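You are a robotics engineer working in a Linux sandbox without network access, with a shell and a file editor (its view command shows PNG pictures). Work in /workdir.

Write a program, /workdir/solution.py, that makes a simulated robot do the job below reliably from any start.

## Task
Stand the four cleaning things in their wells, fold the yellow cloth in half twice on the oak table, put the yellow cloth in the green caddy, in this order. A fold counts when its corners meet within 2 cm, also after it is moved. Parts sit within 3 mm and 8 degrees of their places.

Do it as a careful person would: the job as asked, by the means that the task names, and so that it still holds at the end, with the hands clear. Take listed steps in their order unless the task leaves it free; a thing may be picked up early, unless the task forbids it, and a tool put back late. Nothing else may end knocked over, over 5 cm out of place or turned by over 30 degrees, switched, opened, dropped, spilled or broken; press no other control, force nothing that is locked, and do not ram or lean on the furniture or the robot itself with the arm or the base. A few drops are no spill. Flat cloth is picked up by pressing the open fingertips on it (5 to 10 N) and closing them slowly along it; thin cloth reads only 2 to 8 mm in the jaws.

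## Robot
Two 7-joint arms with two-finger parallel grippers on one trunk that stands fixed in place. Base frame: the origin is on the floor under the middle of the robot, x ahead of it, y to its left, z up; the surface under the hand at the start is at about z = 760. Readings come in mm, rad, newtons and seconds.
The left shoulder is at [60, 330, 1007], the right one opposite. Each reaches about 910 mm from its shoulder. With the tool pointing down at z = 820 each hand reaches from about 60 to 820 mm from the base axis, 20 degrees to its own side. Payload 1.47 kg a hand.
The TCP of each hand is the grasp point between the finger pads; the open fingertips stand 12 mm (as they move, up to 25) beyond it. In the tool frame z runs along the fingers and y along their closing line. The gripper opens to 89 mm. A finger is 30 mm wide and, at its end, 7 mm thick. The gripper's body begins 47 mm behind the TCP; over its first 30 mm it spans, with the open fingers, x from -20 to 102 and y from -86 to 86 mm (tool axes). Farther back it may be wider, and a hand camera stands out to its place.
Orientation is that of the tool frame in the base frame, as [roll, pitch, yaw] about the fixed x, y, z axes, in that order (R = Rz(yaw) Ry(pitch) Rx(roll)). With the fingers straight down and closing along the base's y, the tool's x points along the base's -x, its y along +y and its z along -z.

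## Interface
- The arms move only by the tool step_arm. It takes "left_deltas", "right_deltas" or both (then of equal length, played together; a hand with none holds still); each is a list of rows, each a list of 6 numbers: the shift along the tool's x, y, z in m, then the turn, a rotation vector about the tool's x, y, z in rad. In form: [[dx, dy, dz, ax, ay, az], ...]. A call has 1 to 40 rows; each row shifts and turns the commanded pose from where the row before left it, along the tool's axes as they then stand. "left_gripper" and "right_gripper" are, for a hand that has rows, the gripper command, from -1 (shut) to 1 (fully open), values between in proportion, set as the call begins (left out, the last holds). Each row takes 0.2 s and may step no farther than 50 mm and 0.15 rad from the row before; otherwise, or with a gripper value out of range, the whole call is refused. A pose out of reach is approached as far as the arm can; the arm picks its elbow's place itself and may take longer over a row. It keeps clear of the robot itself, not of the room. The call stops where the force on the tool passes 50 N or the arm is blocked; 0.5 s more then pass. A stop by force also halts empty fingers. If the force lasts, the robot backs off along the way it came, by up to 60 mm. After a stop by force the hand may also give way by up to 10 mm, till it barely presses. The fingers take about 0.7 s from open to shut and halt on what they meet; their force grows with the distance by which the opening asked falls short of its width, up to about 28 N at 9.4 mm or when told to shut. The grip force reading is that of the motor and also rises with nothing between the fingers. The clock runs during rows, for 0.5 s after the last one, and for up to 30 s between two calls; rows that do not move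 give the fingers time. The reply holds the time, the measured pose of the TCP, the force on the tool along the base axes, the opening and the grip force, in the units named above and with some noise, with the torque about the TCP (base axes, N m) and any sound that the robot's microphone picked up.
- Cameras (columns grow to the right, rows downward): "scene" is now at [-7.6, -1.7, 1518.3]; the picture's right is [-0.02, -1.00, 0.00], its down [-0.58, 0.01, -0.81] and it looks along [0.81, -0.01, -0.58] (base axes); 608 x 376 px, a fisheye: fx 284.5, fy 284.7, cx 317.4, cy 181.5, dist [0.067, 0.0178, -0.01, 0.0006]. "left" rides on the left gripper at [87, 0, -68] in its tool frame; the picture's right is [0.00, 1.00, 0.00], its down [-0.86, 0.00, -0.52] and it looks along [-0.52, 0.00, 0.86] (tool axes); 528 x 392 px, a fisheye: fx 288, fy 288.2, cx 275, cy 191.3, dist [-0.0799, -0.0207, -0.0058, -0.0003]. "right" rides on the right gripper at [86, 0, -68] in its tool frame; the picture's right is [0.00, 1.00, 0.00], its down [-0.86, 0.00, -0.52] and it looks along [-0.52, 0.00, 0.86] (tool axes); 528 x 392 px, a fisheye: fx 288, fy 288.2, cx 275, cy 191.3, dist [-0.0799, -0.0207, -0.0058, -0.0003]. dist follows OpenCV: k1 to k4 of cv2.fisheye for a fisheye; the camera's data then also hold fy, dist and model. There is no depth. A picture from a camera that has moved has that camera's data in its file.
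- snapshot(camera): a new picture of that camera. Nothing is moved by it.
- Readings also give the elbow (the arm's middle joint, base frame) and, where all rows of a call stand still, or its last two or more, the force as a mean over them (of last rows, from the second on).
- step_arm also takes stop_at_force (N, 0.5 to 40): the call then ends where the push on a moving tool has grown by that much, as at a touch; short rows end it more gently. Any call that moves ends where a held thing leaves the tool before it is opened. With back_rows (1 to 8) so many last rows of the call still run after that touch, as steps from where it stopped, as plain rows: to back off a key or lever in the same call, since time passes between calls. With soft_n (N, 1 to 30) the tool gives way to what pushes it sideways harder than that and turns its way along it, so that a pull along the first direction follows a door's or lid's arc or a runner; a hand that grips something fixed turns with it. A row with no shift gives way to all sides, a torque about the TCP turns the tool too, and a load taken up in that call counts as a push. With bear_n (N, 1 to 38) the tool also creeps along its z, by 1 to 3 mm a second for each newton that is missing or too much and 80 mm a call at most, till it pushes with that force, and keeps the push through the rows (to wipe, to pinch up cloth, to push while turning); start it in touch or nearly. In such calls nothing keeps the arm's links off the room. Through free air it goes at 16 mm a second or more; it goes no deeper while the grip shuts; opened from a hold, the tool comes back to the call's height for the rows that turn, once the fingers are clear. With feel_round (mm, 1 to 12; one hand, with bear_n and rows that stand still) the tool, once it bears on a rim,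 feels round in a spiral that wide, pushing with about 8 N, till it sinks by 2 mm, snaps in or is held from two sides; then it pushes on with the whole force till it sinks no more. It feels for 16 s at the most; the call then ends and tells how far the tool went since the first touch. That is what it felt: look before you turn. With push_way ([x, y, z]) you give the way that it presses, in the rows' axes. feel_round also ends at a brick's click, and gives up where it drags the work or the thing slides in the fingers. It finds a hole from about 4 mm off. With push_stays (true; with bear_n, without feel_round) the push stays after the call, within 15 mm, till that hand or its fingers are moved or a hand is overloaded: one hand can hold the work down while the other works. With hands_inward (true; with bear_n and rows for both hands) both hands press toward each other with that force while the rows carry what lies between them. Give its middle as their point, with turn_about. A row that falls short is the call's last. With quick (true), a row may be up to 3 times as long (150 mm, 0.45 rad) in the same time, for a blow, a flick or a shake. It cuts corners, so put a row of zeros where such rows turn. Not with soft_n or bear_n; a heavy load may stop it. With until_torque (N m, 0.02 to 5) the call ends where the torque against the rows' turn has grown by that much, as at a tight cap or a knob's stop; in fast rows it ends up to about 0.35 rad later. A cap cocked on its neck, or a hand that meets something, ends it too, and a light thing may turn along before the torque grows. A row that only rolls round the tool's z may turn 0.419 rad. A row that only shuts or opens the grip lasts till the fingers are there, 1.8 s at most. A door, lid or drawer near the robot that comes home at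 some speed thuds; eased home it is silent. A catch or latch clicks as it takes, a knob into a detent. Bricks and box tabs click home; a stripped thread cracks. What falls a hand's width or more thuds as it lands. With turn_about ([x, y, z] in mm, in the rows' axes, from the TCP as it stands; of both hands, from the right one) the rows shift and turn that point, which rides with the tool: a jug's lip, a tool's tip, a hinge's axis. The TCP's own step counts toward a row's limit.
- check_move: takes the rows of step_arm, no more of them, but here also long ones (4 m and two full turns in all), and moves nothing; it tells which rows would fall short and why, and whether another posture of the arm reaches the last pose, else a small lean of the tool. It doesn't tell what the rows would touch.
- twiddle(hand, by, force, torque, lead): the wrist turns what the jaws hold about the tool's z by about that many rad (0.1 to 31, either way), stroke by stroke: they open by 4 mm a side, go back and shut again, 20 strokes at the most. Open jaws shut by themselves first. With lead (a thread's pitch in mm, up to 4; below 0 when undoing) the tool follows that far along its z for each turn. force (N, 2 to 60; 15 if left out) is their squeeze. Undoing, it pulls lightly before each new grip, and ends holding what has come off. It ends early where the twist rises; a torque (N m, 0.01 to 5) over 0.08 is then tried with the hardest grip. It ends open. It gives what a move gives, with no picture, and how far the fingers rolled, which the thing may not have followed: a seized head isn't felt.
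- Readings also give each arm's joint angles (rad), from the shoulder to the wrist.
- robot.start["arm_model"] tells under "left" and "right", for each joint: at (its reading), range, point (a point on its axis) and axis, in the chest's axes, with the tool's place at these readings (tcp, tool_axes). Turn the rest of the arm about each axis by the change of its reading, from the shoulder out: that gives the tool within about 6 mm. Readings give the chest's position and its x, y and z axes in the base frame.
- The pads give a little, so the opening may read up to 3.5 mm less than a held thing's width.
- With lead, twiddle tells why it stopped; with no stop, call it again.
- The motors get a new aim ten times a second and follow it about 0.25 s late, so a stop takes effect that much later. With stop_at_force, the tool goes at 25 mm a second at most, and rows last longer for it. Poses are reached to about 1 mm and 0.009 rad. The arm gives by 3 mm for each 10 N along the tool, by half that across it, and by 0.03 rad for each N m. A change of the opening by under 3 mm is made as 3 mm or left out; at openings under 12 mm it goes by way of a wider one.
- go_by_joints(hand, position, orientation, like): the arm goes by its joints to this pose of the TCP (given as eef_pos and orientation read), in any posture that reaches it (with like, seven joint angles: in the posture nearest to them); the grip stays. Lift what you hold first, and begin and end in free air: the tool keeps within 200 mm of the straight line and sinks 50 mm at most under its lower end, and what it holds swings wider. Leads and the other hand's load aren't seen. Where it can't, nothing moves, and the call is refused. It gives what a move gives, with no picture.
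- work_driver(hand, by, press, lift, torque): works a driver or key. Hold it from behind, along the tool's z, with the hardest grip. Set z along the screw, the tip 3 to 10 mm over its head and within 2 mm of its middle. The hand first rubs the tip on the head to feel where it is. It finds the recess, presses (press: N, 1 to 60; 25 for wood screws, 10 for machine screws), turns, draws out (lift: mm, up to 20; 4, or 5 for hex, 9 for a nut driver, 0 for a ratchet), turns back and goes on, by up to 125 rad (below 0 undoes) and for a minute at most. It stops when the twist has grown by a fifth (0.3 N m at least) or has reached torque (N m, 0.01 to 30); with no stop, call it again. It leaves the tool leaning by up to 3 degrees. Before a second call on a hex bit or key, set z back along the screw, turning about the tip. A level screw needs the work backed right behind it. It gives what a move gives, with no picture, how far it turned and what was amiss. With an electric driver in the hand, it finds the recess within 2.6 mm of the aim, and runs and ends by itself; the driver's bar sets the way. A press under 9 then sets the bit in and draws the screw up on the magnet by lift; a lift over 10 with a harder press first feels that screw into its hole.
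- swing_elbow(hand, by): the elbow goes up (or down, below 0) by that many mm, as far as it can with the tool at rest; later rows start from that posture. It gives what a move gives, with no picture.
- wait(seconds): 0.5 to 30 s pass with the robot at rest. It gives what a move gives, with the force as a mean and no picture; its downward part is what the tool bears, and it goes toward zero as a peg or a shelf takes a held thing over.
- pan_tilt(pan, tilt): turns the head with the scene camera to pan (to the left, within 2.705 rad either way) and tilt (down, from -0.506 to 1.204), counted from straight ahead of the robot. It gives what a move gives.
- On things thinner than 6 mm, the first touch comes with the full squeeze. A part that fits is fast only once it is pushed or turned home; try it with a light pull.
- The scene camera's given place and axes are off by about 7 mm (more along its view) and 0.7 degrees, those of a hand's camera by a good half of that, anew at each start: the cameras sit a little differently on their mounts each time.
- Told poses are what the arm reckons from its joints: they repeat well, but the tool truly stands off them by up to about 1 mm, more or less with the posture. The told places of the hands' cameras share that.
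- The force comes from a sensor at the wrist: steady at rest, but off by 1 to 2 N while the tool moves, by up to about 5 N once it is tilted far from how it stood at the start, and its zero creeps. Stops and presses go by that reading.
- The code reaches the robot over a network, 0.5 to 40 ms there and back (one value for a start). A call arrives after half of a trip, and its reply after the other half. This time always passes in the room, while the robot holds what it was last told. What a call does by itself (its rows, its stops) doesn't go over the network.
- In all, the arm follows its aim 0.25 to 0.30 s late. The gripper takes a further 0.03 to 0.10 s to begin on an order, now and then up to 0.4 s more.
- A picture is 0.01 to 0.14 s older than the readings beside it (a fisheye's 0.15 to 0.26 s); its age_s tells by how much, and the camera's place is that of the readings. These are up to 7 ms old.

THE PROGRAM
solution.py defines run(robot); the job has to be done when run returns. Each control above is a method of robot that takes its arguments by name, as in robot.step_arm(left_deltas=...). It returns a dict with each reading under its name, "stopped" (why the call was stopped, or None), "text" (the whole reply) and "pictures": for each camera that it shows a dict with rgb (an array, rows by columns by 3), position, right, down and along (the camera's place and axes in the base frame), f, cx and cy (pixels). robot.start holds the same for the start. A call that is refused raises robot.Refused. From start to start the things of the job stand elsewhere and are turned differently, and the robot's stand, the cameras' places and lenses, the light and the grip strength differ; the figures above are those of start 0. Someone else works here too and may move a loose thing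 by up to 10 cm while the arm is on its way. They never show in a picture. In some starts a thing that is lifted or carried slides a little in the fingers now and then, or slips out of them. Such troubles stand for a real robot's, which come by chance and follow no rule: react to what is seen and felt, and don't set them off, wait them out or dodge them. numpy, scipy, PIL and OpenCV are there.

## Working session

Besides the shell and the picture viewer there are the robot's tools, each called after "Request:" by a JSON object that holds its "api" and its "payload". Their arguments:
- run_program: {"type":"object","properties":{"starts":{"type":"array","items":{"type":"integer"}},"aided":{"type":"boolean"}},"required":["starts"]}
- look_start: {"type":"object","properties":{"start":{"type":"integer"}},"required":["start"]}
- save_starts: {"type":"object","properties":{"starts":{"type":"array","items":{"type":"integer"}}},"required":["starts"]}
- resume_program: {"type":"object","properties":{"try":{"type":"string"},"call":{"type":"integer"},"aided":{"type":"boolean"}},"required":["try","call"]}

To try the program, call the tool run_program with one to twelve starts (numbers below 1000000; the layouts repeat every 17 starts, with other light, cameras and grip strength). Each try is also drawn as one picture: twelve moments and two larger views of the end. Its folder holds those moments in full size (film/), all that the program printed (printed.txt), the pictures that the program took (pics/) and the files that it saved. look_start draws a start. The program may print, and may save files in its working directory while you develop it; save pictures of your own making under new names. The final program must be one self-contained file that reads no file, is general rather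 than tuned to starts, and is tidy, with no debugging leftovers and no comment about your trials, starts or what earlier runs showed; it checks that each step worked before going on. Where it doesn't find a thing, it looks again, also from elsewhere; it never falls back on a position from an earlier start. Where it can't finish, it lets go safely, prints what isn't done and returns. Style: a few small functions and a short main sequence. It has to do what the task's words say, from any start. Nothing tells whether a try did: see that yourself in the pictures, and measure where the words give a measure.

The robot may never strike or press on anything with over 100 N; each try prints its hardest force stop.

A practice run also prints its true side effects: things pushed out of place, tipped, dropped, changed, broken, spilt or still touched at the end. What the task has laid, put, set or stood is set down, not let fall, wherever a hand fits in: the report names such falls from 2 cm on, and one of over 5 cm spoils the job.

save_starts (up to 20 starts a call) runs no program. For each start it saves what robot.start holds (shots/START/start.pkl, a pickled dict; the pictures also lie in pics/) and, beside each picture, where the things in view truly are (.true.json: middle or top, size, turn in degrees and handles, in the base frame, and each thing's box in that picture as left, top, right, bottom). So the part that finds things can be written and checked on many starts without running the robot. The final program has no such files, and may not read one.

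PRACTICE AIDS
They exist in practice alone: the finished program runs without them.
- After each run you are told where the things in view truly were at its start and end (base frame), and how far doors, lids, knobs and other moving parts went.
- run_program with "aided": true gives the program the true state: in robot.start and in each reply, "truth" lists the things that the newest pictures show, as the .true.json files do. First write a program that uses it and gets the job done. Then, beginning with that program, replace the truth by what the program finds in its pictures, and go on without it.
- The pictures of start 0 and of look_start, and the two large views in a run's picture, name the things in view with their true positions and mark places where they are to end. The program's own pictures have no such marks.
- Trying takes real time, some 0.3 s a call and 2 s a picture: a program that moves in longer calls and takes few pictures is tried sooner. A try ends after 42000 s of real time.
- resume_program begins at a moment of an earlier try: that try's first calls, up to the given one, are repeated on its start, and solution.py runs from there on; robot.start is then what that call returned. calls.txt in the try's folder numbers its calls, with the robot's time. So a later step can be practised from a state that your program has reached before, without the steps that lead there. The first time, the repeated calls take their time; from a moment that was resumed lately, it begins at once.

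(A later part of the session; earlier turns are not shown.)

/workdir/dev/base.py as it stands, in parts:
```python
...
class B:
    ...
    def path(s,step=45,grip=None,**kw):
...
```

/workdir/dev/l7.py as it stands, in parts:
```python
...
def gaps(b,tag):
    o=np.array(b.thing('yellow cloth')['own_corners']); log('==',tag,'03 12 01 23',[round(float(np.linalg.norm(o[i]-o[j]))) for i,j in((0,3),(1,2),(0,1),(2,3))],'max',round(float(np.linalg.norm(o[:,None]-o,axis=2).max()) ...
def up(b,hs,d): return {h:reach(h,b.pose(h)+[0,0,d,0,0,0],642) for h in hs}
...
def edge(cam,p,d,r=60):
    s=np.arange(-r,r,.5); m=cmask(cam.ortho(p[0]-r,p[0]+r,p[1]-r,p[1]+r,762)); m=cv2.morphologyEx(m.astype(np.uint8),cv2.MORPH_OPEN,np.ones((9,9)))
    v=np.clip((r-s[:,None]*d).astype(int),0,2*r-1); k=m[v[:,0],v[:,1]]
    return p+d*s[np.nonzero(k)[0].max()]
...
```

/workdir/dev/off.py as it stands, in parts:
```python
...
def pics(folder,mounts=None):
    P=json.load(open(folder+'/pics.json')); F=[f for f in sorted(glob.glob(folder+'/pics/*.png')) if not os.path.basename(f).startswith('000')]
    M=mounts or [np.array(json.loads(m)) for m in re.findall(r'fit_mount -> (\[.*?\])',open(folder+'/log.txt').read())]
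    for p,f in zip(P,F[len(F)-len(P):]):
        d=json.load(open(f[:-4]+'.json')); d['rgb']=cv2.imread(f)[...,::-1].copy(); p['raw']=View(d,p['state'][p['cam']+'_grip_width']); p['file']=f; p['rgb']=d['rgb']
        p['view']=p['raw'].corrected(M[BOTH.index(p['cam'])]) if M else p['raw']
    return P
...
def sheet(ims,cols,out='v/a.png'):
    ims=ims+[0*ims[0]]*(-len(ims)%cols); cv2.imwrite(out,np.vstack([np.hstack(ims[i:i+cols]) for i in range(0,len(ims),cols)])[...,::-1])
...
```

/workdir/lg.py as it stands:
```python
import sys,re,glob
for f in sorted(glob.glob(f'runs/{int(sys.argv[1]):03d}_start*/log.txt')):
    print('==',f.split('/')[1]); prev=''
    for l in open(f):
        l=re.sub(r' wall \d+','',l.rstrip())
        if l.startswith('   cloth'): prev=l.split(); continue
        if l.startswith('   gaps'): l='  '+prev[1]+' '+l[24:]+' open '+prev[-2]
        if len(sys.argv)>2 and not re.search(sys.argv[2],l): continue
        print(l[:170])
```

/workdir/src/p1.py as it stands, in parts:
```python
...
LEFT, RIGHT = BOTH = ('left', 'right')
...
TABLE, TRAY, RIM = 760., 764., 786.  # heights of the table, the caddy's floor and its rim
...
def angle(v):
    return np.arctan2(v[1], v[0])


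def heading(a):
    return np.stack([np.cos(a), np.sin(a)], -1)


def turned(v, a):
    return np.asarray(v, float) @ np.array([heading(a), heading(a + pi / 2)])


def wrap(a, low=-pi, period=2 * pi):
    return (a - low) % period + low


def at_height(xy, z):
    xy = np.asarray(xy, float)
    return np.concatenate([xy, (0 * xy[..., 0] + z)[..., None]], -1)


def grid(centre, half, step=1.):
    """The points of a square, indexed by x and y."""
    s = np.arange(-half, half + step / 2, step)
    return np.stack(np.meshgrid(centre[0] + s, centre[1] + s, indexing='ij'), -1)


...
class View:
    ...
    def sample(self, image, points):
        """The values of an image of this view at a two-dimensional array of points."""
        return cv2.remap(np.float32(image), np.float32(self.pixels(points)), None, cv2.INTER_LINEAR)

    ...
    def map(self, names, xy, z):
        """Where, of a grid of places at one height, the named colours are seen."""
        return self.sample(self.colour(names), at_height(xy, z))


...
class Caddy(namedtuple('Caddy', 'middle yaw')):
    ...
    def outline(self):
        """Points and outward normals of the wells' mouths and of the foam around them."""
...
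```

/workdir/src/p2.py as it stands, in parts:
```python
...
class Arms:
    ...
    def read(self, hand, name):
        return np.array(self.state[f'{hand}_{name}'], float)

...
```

View /workdir/v/a.png

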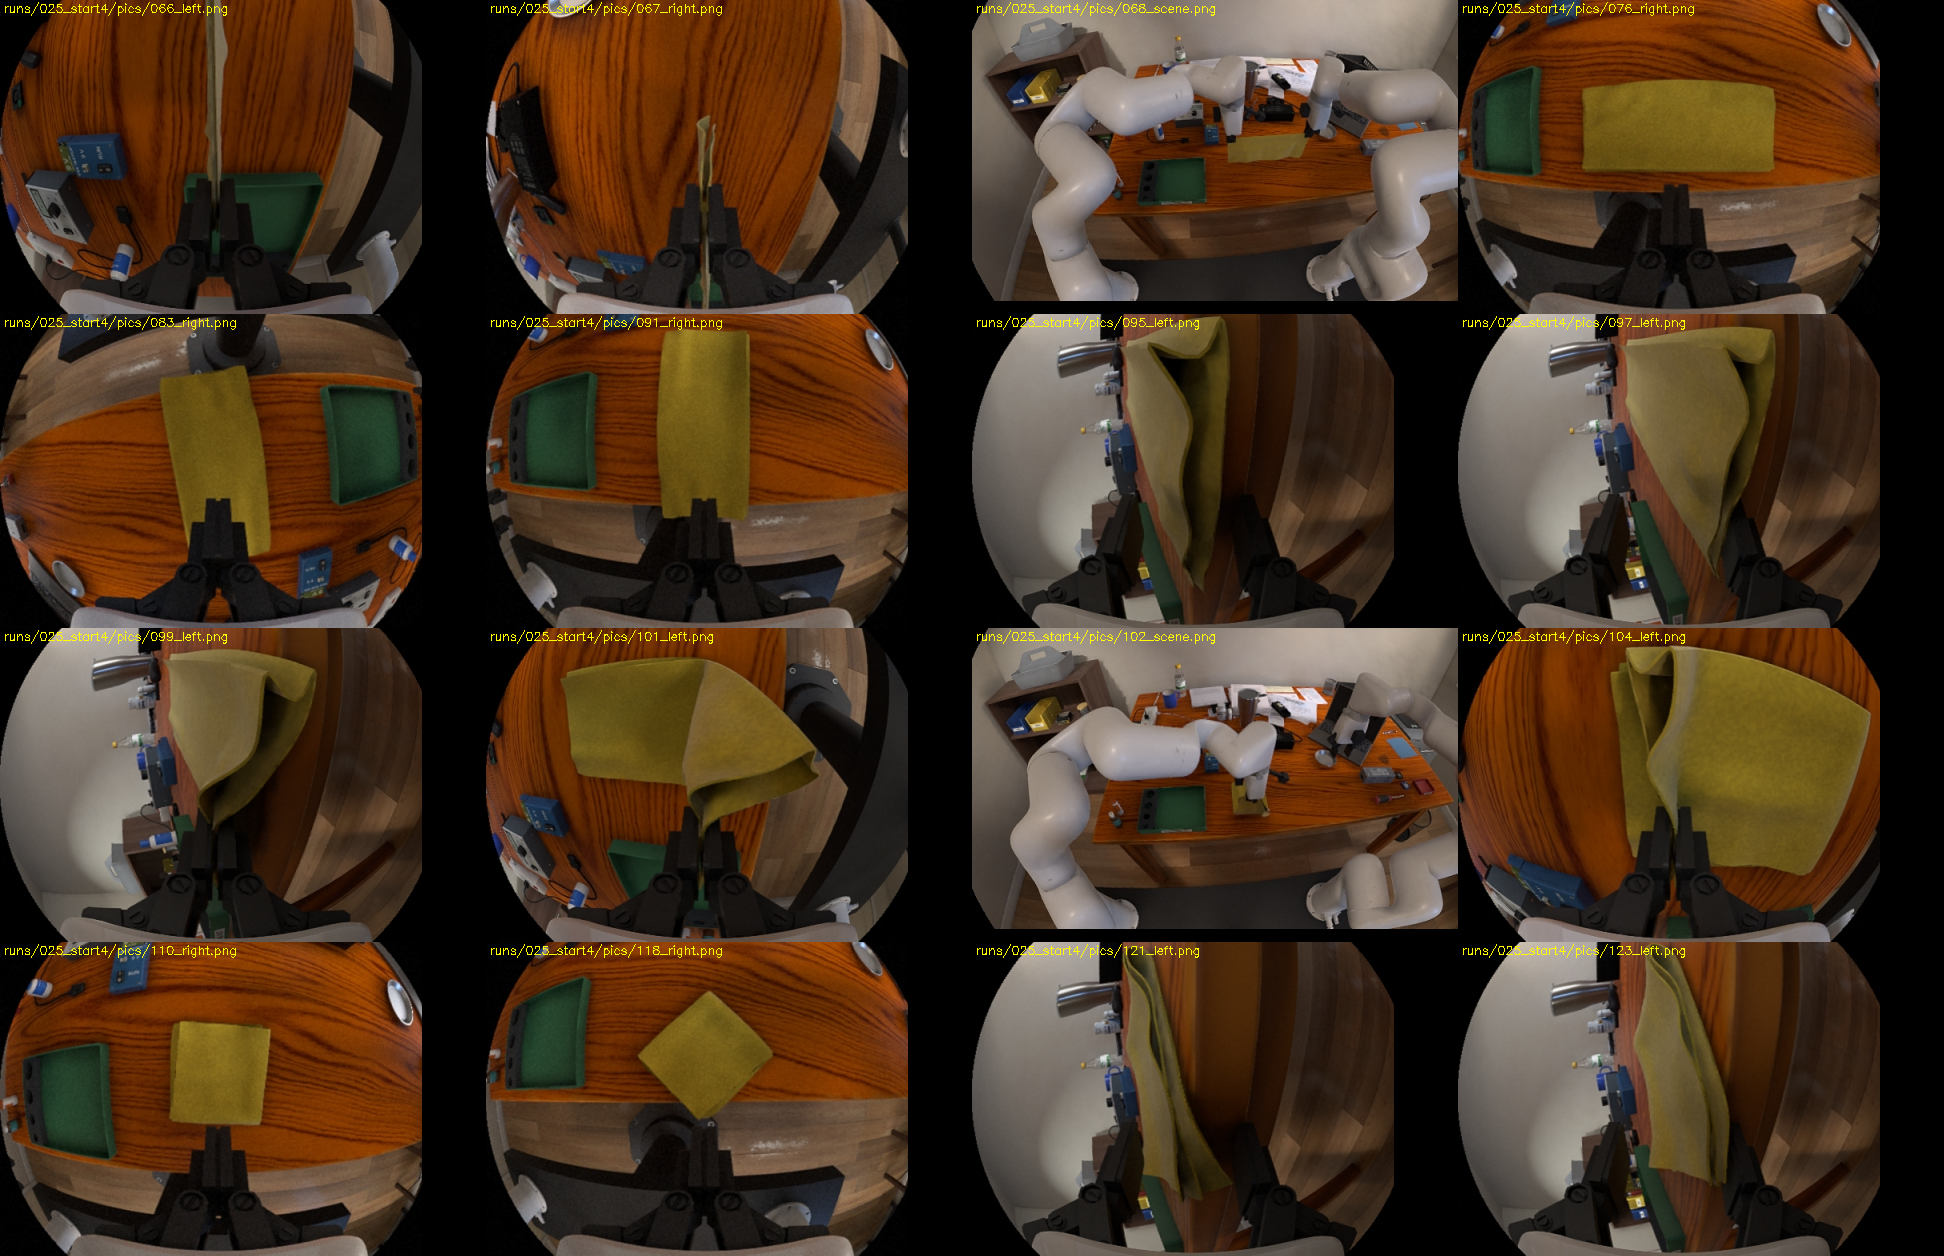

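```bash
cd /workdir; python lg.py 20 'FLAT|legs|lean|hang1|FOLD1|hem|shut|line' | cut -c1-200 | awk '/^== 020/{n=0} {n++; if(n<=13) print}' | sed 's/03 12 01 23//' | cut -c1-175
```

```text
== 020_start0
  hem left [602.98, -98.04] 158.42
 shut [[544, -75, 761], [478, -121, 761], [503, -271, 761], [619, -97, 760]] 0.27 l[605, -100, 786] F8.0 w2.3 g27.8 t 28.0
  hem right [498.38, -242.31] 102.77
 shut [[545, -76, 761], [478, -121, 761], [502, -254, 760], [607, -100, 768]] 0.28 r[501, -243, 786] F7.5 w2.3 g27.9 t 39.2
== FLAT  [291, 229, 291, 293] max 400 open 0.9 top 779.0 [[438, -53, 761], [443, -344, 762], [672, -351, 761], [729, -64, 761]] t 63.5
 shut [[469, -54, 761], [475, -347, 762], [665, -352, 761], [702, -59, 762]] 0.76 l[584, -70, 786] F7.2 w3.6 g28.1 r[589, -340, 786] F8.5 w3.6 g28.2 t 72.7
== legs 72 {'left': 3.6, 'right': 3.6} [-115.63, 119.27, -114.79, 77.09] moved [27.98, -27.89, 28.98, -7.98]
== hang1  [6, 14, 286, 294] max 298 open 0.06 top 934.0 [[586, -57, 800], [575, -343, 803], [582, -355, 805], [591, -61, 801]] t 78.5
== FOLD1  [5, 11, 291, 298] max 301 open 0.47 top 777.0 [[439, -210, 765], [730, -206, 765], [740, -201, 763], [442, -208, 761]] t 92.1
 shut [[472, -210, 764], [705, -205, 765], [715, -199, 763], [474, -208, 761]] 0.37 l[590, -90, 787] F7.8 w6.5 g14.1 r[593, -200, 788] F7.9 w12.4 g25.7 t 108.8
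== legs2 72 3 {'left': 6.5, 'right': 12.4} [-120.15, 116.96, 127.05, -118.13] moved [31.01, -22.9, -22.9, 29.99]
['File "solution.py", line 309, in run', 'File "solution.py", line 305, in run', 'File "solution.py", line 295, in transfer', 'File "solution.py", line 149, in mv', '<run
== 020_start1
  hem left [593.08, -84.24] -163.51
 shut [[544, -102, 768], [521, -182, 761], [610, -306, 761], [605, -79, 760]] 0.29 l[595, -87, 785] F7.8 w2.9 g5.4 t 30.2
  hem right [594.88, -281.01] 128.07
 shut [[543, -103, 773], [520, -181, 761], [603, -292, 760], [595, -89, 770]] 0.29 r[598, -281, 786] F9.2 w2.3 g27.3 t 39.4
== FLAT  [284, 234, 288, 291] max 398 open 0.9 top 782.0 [[445, -117, 761], [444, -405, 762], [678, -413, 761], [729, -127, 761]] t 64.5
 shut [[477, -115, 761], [478, -407, 762], [674, -416, 761], [710, -123, 761]] 0.77 l[593, -130, 785] F8.0 w3.6 g10.0 r[590, -413, 786] F7.5 w3.2 g27.5 t 80.7
== legs 72 {'left': 3.6, 'right': 3.2} [-116.39, 117.64, -115.32, 83.71] moved [28.99, -21.02, 27.0, -8.0]
== hang1  [6, 12, 286, 291] max 294 open 0.08 top 935.0 [[591, -117, 801], [575, -403, 802], [581, -411, 809], [594, -120, 805]] t 88.0
== FOLD1  [4, 9, 289, 295] max 295 open 0.48 top 776.0 [[440, -272, 762], [729, -265, 766], [735, -258, 765], [440, -268, 761]] t 101.5
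 shut [[464, -269, 762], [709, -260, 766], [717, -253, 765], [463, -266, 761]] 0.4 l[587, -143, 786] F7.7 w4.0 g27.7 r[591, -262, 788] F8.0 w10.8 g27.7 t 115.0
== legs2 58 3 {'left': 4.0, 'right': 10.4} [-127.08, 117.11, 126.34, -127.99] moved [21.11, -23.79, -20.76, 20.08]
['File "solution.py", line 309, in run', 'File "solution.py", line 305, in run', 'File "solution.py", line 295, in transfer', 'File "solution.py", line 149, in mv', '<run
== 020_start10
  lean left 0.06
  hem left [633.07, -116.15] -171.21
 shut [[582, -129, 774], [535, -189, 761], [580, -311, 761], [646, -109, 760]] 0.26 l[637, -121, 787] F8.0 w3.1 g2.8 t 21.8
  hem right [579.65, -282.17] 102.32
 shut [[582, -131, 773], [535, -189, 761], [579, -294, 760], [636, -117, 766]] 0.26 r[582, -280, 786] F7.5 w2.4 g28.1 t 33.2
== FLAT  [272, 232, 290, 275] max 379 open 0.92 top 777.0 [[441, -57, 761], [445, -347, 762], [677, -351, 761], [712, -78, 761]] t 56.6
 shut [[471, -58, 761], [478, -350, 762], [670, -353, 761], [693, -71, 761]] 0.73 l[588, -71, 787] F7.8 w3.6 g28.2 r[591, -343, 786] F7.8 w4.1 g6.7 t 74.6
== legs 72 {'left': 3.6, 'right': 4.1} [-118.42, 107.36, -115.69, 79.27] moved [25.98, -18.92, 28.97, -7.99]
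== hang1  [19, 13, 286, 287] max 295 open 0.06 top 934.0 [[579, -58, 801], [575, -344, 803], [584, -353, 806], [596, -66, 804]] t 80.5
== FOLD1  [8, 7, 291, 291] max 296 open 0.47 top 776.0 [[439, -209, 767], [730, -208, 765], [735, -203, 763], [444, -206, 761]] t 95.1
 shut [[474, -207, 767], [699, -206, 765], [703, -203, 763], [475, -202, 761]] 0.36 l[598, -86, 792] F8.1 w5.3 g20.1 r[600, -197, 787] F7.7 w4.3 g8.4 t 110.5
== legs2 72 11 {'left': 5.3, 'right': 4.3} [-127.36, 101.62, 105.64, -126.33] moved [31.06, -30.96, -31.97, 27.07]
== 020_start13
  hem left [555.26, -176.51] 175.61
 shut [[487, -166, 761], [445, -231, 761], [490, -370, 761], [570, -182, 760]] 0.28 l[558, -178, 786] F8.0 w2.3 g27.4 t 25.5
  hem right [486.63, -340.83] 105.67
 shut [[487, -168, 761], [445, -231, 761], [488, -352, 760], [560, -185, 774]] 0.27 r[488, -341, 786] F9.5 w2.6 g6.1 t 39.4
== FLAT  [297, 246, 291, 278] max 407 open 0.96 top 777.0 [[393, -152, 761], [395, -443, 762], [641, -436, 761], [690, -162, 761]] t 65.9
 shut [[425, -153, 761], [429, -446, 762], [655, -452, 761], [658, -157, 761]] 0.79 l[540, -168, 787] F8.0 w4.0 g8.0 r[543, -451, 786] F8.0 w4.0 g9.2 t 84.7
== legs 72 {'left': 4.0, 'right': 3.6} [-116.99, 118.98, -115.74, 113.21] moved [27.99, -32.96, 29.99, 12.9]
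== hang1  [7, 10, 288, 289] max 295 open 0.06 top 934.0 [[536, -141, 800], [527, -429, 802], [533, -436, 806], [539, -147, 800]] t 92.5
== FOLD1  [4, 10, 291, 292] max 296 open 0.48 top 776.0 [[386, -299, 762], [677, -295, 765], [682, -287, 762], [390, -298, 761]] t 106.2
 shut [[421, -296, 763], [645, -294, 765], [650, -288, 763], [422, -293, 761]] 0.37 l[543, -167, 788] F7.3 w4.3 g27.8 r[546, -284, 787] F7.2 w4.0 g27.9 t 120.0
== legs2 72 11 {'left': 4.3, 'right': 4.0} [-128.75, 100.02, 105.17, -127.7] moved [28.33, -33.91, -33.96, 25.35]
['File "solution.py", line 309, in run', 'File "solution.py", line 305, in run', 'File "solution.py", line 293, in transfer', 'File "solution.py", line 149, in mv', '<run
== 020_start2
  lean left 0.12
  hem left [593.91, -173.41] 176.26
 shut [[528, -147, 761], [493, -231, 761], [518, -374, 761], [608, -175, 760]] 0.3 l[595, -181, 787] F7.9 w2.3 g28.0 t 27.6
  hem right [524.21, -344.19] 96.01
 shut [[529, -150, 761], [493, -231, 761], [519, -357, 760], [597, -181, 768]] 0.3 r[526, -344, 786] F8.6 w2.3 g27.9 t 36.3
== FLAT  [284, 232, 288, 291] max 397 open 0.9 top 781.0 [[445, -158, 761], [446, -446, 762], [678, -453, 761], [729, -167, 761]] t 60.7
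  lean left 0.06
 shut [[478, -157, 762], [479, -450, 762], [675, -455, 761], [710, -164, 761]] 0.76 l[591, -171, 787] F7.9 w6.2 g4.7 r[594, -444, 786] F7.5 w3.9 g9.4 t 75.0
== legs 72 {'left': 3.5, 'right': 3.9} [-116.88, 119.11, -114.29, 83.69] moved [28.0, -19.99, 30.99, -3.0]
== hang1  [7, 13, 281, 290] max 291 open 0.07 top 936.0 [[585, -160, 803], [575, -441, 803], [583, -451, 806], [592, -161, 803]] t 81.5
== FOLD1  [4, 9, 290, 294] max 296 open 0.48 top 776.0 [[443, -308, 764], [733, -304, 764], [739, -298, 761], [445, -307, 761]] t 95.0
  lean left 0.14
== 020_start5
  hem left [619.61, -73.59] 155.63
 shut [[586, -39, 761], [516, -81, 761], [515, -222, 761], [644, -78, 761]] 0.25 l[621, -76, 787] F7.8 w6.8 g8.5 t 23.0
  hem right [519.04, -194.08] 88.69
 shut [[586, -44, 761], [516, -81, 761], [519, -205, 760], [626, -85, 762]] 0.24 r[522, -194, 785] F7.7 w2.8 g4.2 t 37.6
== FLAT  [287, 233, 291, 285] max 400 open 0.95 top 779.0 [[406, -40, 761], [394, -331, 762], [627, -341, 761], [692, -64, 761]] t 60.4
 shut [[438, -41, 761], [426, -335, 762], [624, -346, 761], [668, -59, 763]] 0.78 l[553, -55, 786] F9.0 w3.7 g26.8 r[540, -334, 786] F7.8 w4.0 g8.9 t 72.3
== legs 72 {'left': 3.7, 'right': 4.0} [-116.34, 117.16, -113.8, 91.56] moved [28.02, -25.23, 31.1, 3.24]
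== hang1  [9, 13, 286, 291] max 297 open 0.07 top 935.0 [[535, -62, 801], [527, -348, 806], [534, -359, 808], [541, -68, 803]] t 79.7
== FOLD1  [5, 9, 291, 293] max 298 open 0.46 top 778.0 [[394, -207, 762], [685, -203, 765], [692, -199, 761], [399, -206, 761]] t 95.3
 shut [[417, -198, 762], [665, -195, 765], [674, -190, 761], [421, -197, 761]] 0.39 l[545, -80, 787] F8.5 w4.0 g26.7 r[547, -193, 787] F7.6 w11.5 g27.4 t 109.0
== legs2 58 3 {'left': 4.0, 'right': 11.2} [-133.65, 117.23, 126.33, -130.63] moved [17.34, -22.81, -20.79, 15.34]
['File "solution.py", line 309, in run', 'File "solution.py", line 305, in run', 'File "solution.py", line 295, in transfer', 'File "solution.py", line 149, in mv', '<run
== 020_start7
  lean left 0.1
  hem left [598.21, -151.3] 157.37
 shut [[543, -138, 761], [476, -197, 761], [528, -338, 761], [613, -157, 760]] 0.26 l[597, -160, 787] F8.0 w4.4 g2.8 t 31.8
  hem right [524.23, -308.83] 106.97
 shut [[543, -139, 761], [476, -197, 761], [520, -327, 762], [599, -158, 766]] 0.25 r[527, -308, 787] F9.0 w4.4 g3.8 t 48.3
['File "solution.py", line 309, in run', 'File "solution.py", line 303, in run', 'File "solution.py", line 248, in spread', 'File "solution.py", line 149, in mv', '<run_p
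== 020_start8
  hem left [627.82, -33.3] -170.54
['File "solution.py", line 243, in spread', 'File "solution.py", line 225, in hem', 'File "solution.py", line 175, in pinch', 'File "solution.py", line 149, in mv', '<run
```

```bash
cd /workdir; cat > src/p4.py <<'E'


# ---------------------------------------------------------------- seeing the cloth

SIDE = 292  # of the cloth
Box = namedtuple('Box', 'middle yaw size')


def outline_in(view, centre, z=TABLE + 2):
    """The cloth's outline, counterclockwise, or None."""
    xy = grid(centre, 280)
    mask = cv2.morphologyEx(np.uint8(view.map('yellow', xy, z) > .5), cv2.MORPH_OPEN, np.ones((4, 4)), anchor=(2, 2))
    contours = cv2.findContours(mask, cv2.RETR_EXTERNAL, cv2.CHAIN_APPROX_NONE)[0]
    contours = [c for c in contours if cv2.contourArea(c) > 3000]
    if not contours:
        return None
    columns, rows = max(contours, key=cv2.contourArea)[:, 0].T
    return xy[rows, columns]


def middle_of(outline):
    moments = cv2.moments(np.float32(outline))
    return np.array([moments['m10'], moments['m01']]) / moments['m00']


def outermost(outline, direction):
    return outline[(outline @ heading(direction)).argmax()]


def box_of(outline):
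    """The rectangle around an outline; its yaw is that of the side nearest to x."""
    middle, _, degrees = cv2.minAreaRect(np.float32(outline))
    yaw = wrap(np.radians(degrees), -pi / 4, pi / 2)
    return Box(np.array(middle), yaw, np.ptp(turned(outline, -yaw), axis=0))


def side_from(outline, corner, way):
    """A corner set onto the side that leaves it this way round, and that side's direction."""
    run = outline[(norm(outline - corner, axis=1).argmin() + way * np.arange(8, 90)) % len(outline)]
    run = run[norm(run - corner, axis=1) < 66]
    along = np.linalg.svd(run - run.mean(0))[2][0]
    along *= np.sign(along @ (run.mean(0) - corner))
    return run.mean(0) + along * (along @ (corner - run.mean(0))), along


def heap_corners(outline):
    """The corners at the two ends of the heap's open hem, by the hand that is to take them."""
    right = outermost(outline, -2.1)
    return {LEFT: outermost(outline, angle(right - middle_of(outline)) + 2.6), RIGHT: right}


def front_edge(views):
    """The x of the table's front edge."""
    xy = grid((450, -230), 220)
    wood = sum(view.map('wood', xy, TABLE) for view in views)
    seen = sum(view.sample(view.clear, at_height(xy, TABLE)) for view in views)
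    return xy[(np.median(wood / (seen + .1), axis=1) > .5).argmax(), 0, 0] - .5


def bare_strips(views, edge):
    """The values of y at which the table holds nothing but the cloth, as far in as the cloth needs."""
    xy = grid((edge + 155, -280), 440, 2)[150:291]
    bare = np.max([view.map('wood yellow orange', xy, TABLE) for view in views], 0)
    return xy[0, cv2.medianBlur(bare, 5).min(0) > .4, 1]
E
cat > dev/t19.py <<'E'
exec(open('/workdir/dev/off.py').read())
ims=[]; seen=set()
for d in sorted(glob.glob('runs/02[789]_start*')):
    k=int(d.split('start')[1])%17
    if not os.path.exists(d+'/pics.json'): continue
    P=pics(d); c=P[7]['truth']['yellow cloth']; A=[p['view'] for p in P[:8]]; V=[p['view'] for p in P[:8] if p['cam']=='right']
    e=front_edge(A); ys=bare_strips(A,e); runs=np.split(ys,np.nonzero(np.diff(ys)>2.1)[0]+1); o=np.array(c['own_corners'])[:,:2]; out=[]
    for v in V:
        O=outline_in(v,c['centre'])
        if O is None: continue
        ar=np.sum(O[:,0]*np.roll(O[:,1],-1)-O[:,1]*np.roll(O[:,0],-1))/2
        h=heap_corners(O); out.append((int(ar/1000),int(norm(h[LEFT]-o[3])),int(norm(h[RIGHT]-o[2]))))
    print(d[5:],k,e,[(int(r[0]),int(r[-1])) for r in runs if len(r)>5],out)
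    if k in seen: continue
    seen.add(k); xy=grid((e+155,-280),440,2)[130:331]
    b=np.max([view.map('wood yellow orange', xy, TABLE) for view in A], 0); im=np.uint8(np.dstack([b*255]*3)); im[[20,160],:,0]=0; ims.append(im[::-1,::-1].copy())
sheet(ims,4)
E
python dev/t19.py
```

```text
027_start0 0 433.5 [(-626, -530), (-462, 118)] [(22, 1, 2), (21, 1, 3), (23, 0, 6), (21, 1, 3)]
027_start1 1 434.5 [(-628, -528), (-462, -6)] [(25, 1, 3), (23, 13, 2), (25, 2, 3), (25, 2, 3)]
027_start11 11 434.5 [(-678, -582), (-514, 18)] [(20, 2, 1), (14, 38, 1), (20, 2, 2), (18, 3, 2)]
027_start13 13 384.5 [(-720, -694), (-620, -118), (128, 160)] [(20, 1, 3), (22, 1, 3), (22, 1, 3), (22, 1, 3)]
027_start14 14 384.5 [(-664, -92), (106, 160)] [(24, 0, 3), (24, 0, 3), (22, 1, 4), (24, 1, 1)]
027_start15 15 434.5 [(-720, -636), (-566, -82)] [(23, 2, 2), (23, 2, 3), (24, 2, 3), (24, 2, 3)]
027_start2 2 433.5 [(-720, -692), (-622, -124), (150, 160)] [(23, 1, 4), (24, 2, 2), (23, 2, 4), (23, 1, 9)]
027_start5 5 384.5 [(-628, -534), (-462, 30), (56, 140)] [(20, 2, 1), (6, 60, 2), (20, 2, 1), (9, 2, 2)]
028_start0 0 433.5 [(-628, -528), (-464, 24), (76, 118)] [(22, 2, 2), (21, 2, 4), (23, 2, 4), (20, 1, 2)]
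028_start1 1 434.5 [(-628, -528), (-464, -4)] [(25, 2, 3), (23, 12, 3), (25, 3, 3), (25, 3, 3)]
028_start14 14 384.5 [(-660, -126), (-122, -92), (106, 160)] [(23, 0, 2), (24, 1, 4), (22, 1, 3), (24, 1, 6)]
028_start2 2 434.5 [(-720, -692), (-616, -124)] [(23, 1, 5), (23, 1, 5), (22, 2, 5), (23, 3, 8)]
028_start4 4 335.5 [(-676, -588), (-520, -22), (-14, 36)] [(22, 1, 2), (23, 1, 6), (9, 11, 3), (22, 0, 4)]
028_start5 5 383.5 [(-628, -532), (-460, 140)] [(20, 2, 1), (7, 54, 2), (21, 2, 2), (9, 2, 1)]
028_start7 7 434.5 [(-720, -632), (-564, -80)] [(18, 1, 3), (20, 2, 3), (20, 1, 4), (20, 0, 4)]
028_start8 8 483.5 [(-628, -524), (-464, -30)] [(20, 1, 5), (17, 1, 3), (21, 2, 3), (21, 1, 4)]
029_start37 3 384.5 [(-678, -586), (-510, 16)] [(19, 2, 2), (20, 1, 2), (14, 0, 4), (20, 0, 5)]
029_start40 6 385.5 [(-720, -638), (-562, -70)] [(22, 2, 4), (22, 2, 3), (11, 2, 3), (22, 2, 4)]
029_start43 9 434.5 [(-676, -580), (-514, -54)] [(22, 6, 5), (22, 7, 5), (22, 4, 3), (22, 5, 3)]
029_start44 10 435.5 [(-678, -584), (-512, 22)] [(22, 2, 2), (20, 20, 2), (22, 2, 2), (21, 4, 2)]
029_start46 12 432.5 [(-720, -632), (-560, -160), (112, 160)] [(17, 2, 4), (21, 2, 3), (21, 3, 3), (21, 2, 4)]
029_start47 13 383.5 [(-720, -686), (-620, -120), (128, 160)] [(19, 1, 2), (21, 2, 3), (21, 1, 5), (21, 2, 6)]
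029_start49 15 434.5 [(-720, -634), (-566, -84)] [(23, 2, 3), (23, 2, 2), (24, 2, 2), (24, 3, 3)]
029_start50 16 435.5 [(-678, -584), (-512, 26)] [(23, 1, 3), (18, 6, 3), (24, 1, 10), (21, 1, 4)]
```

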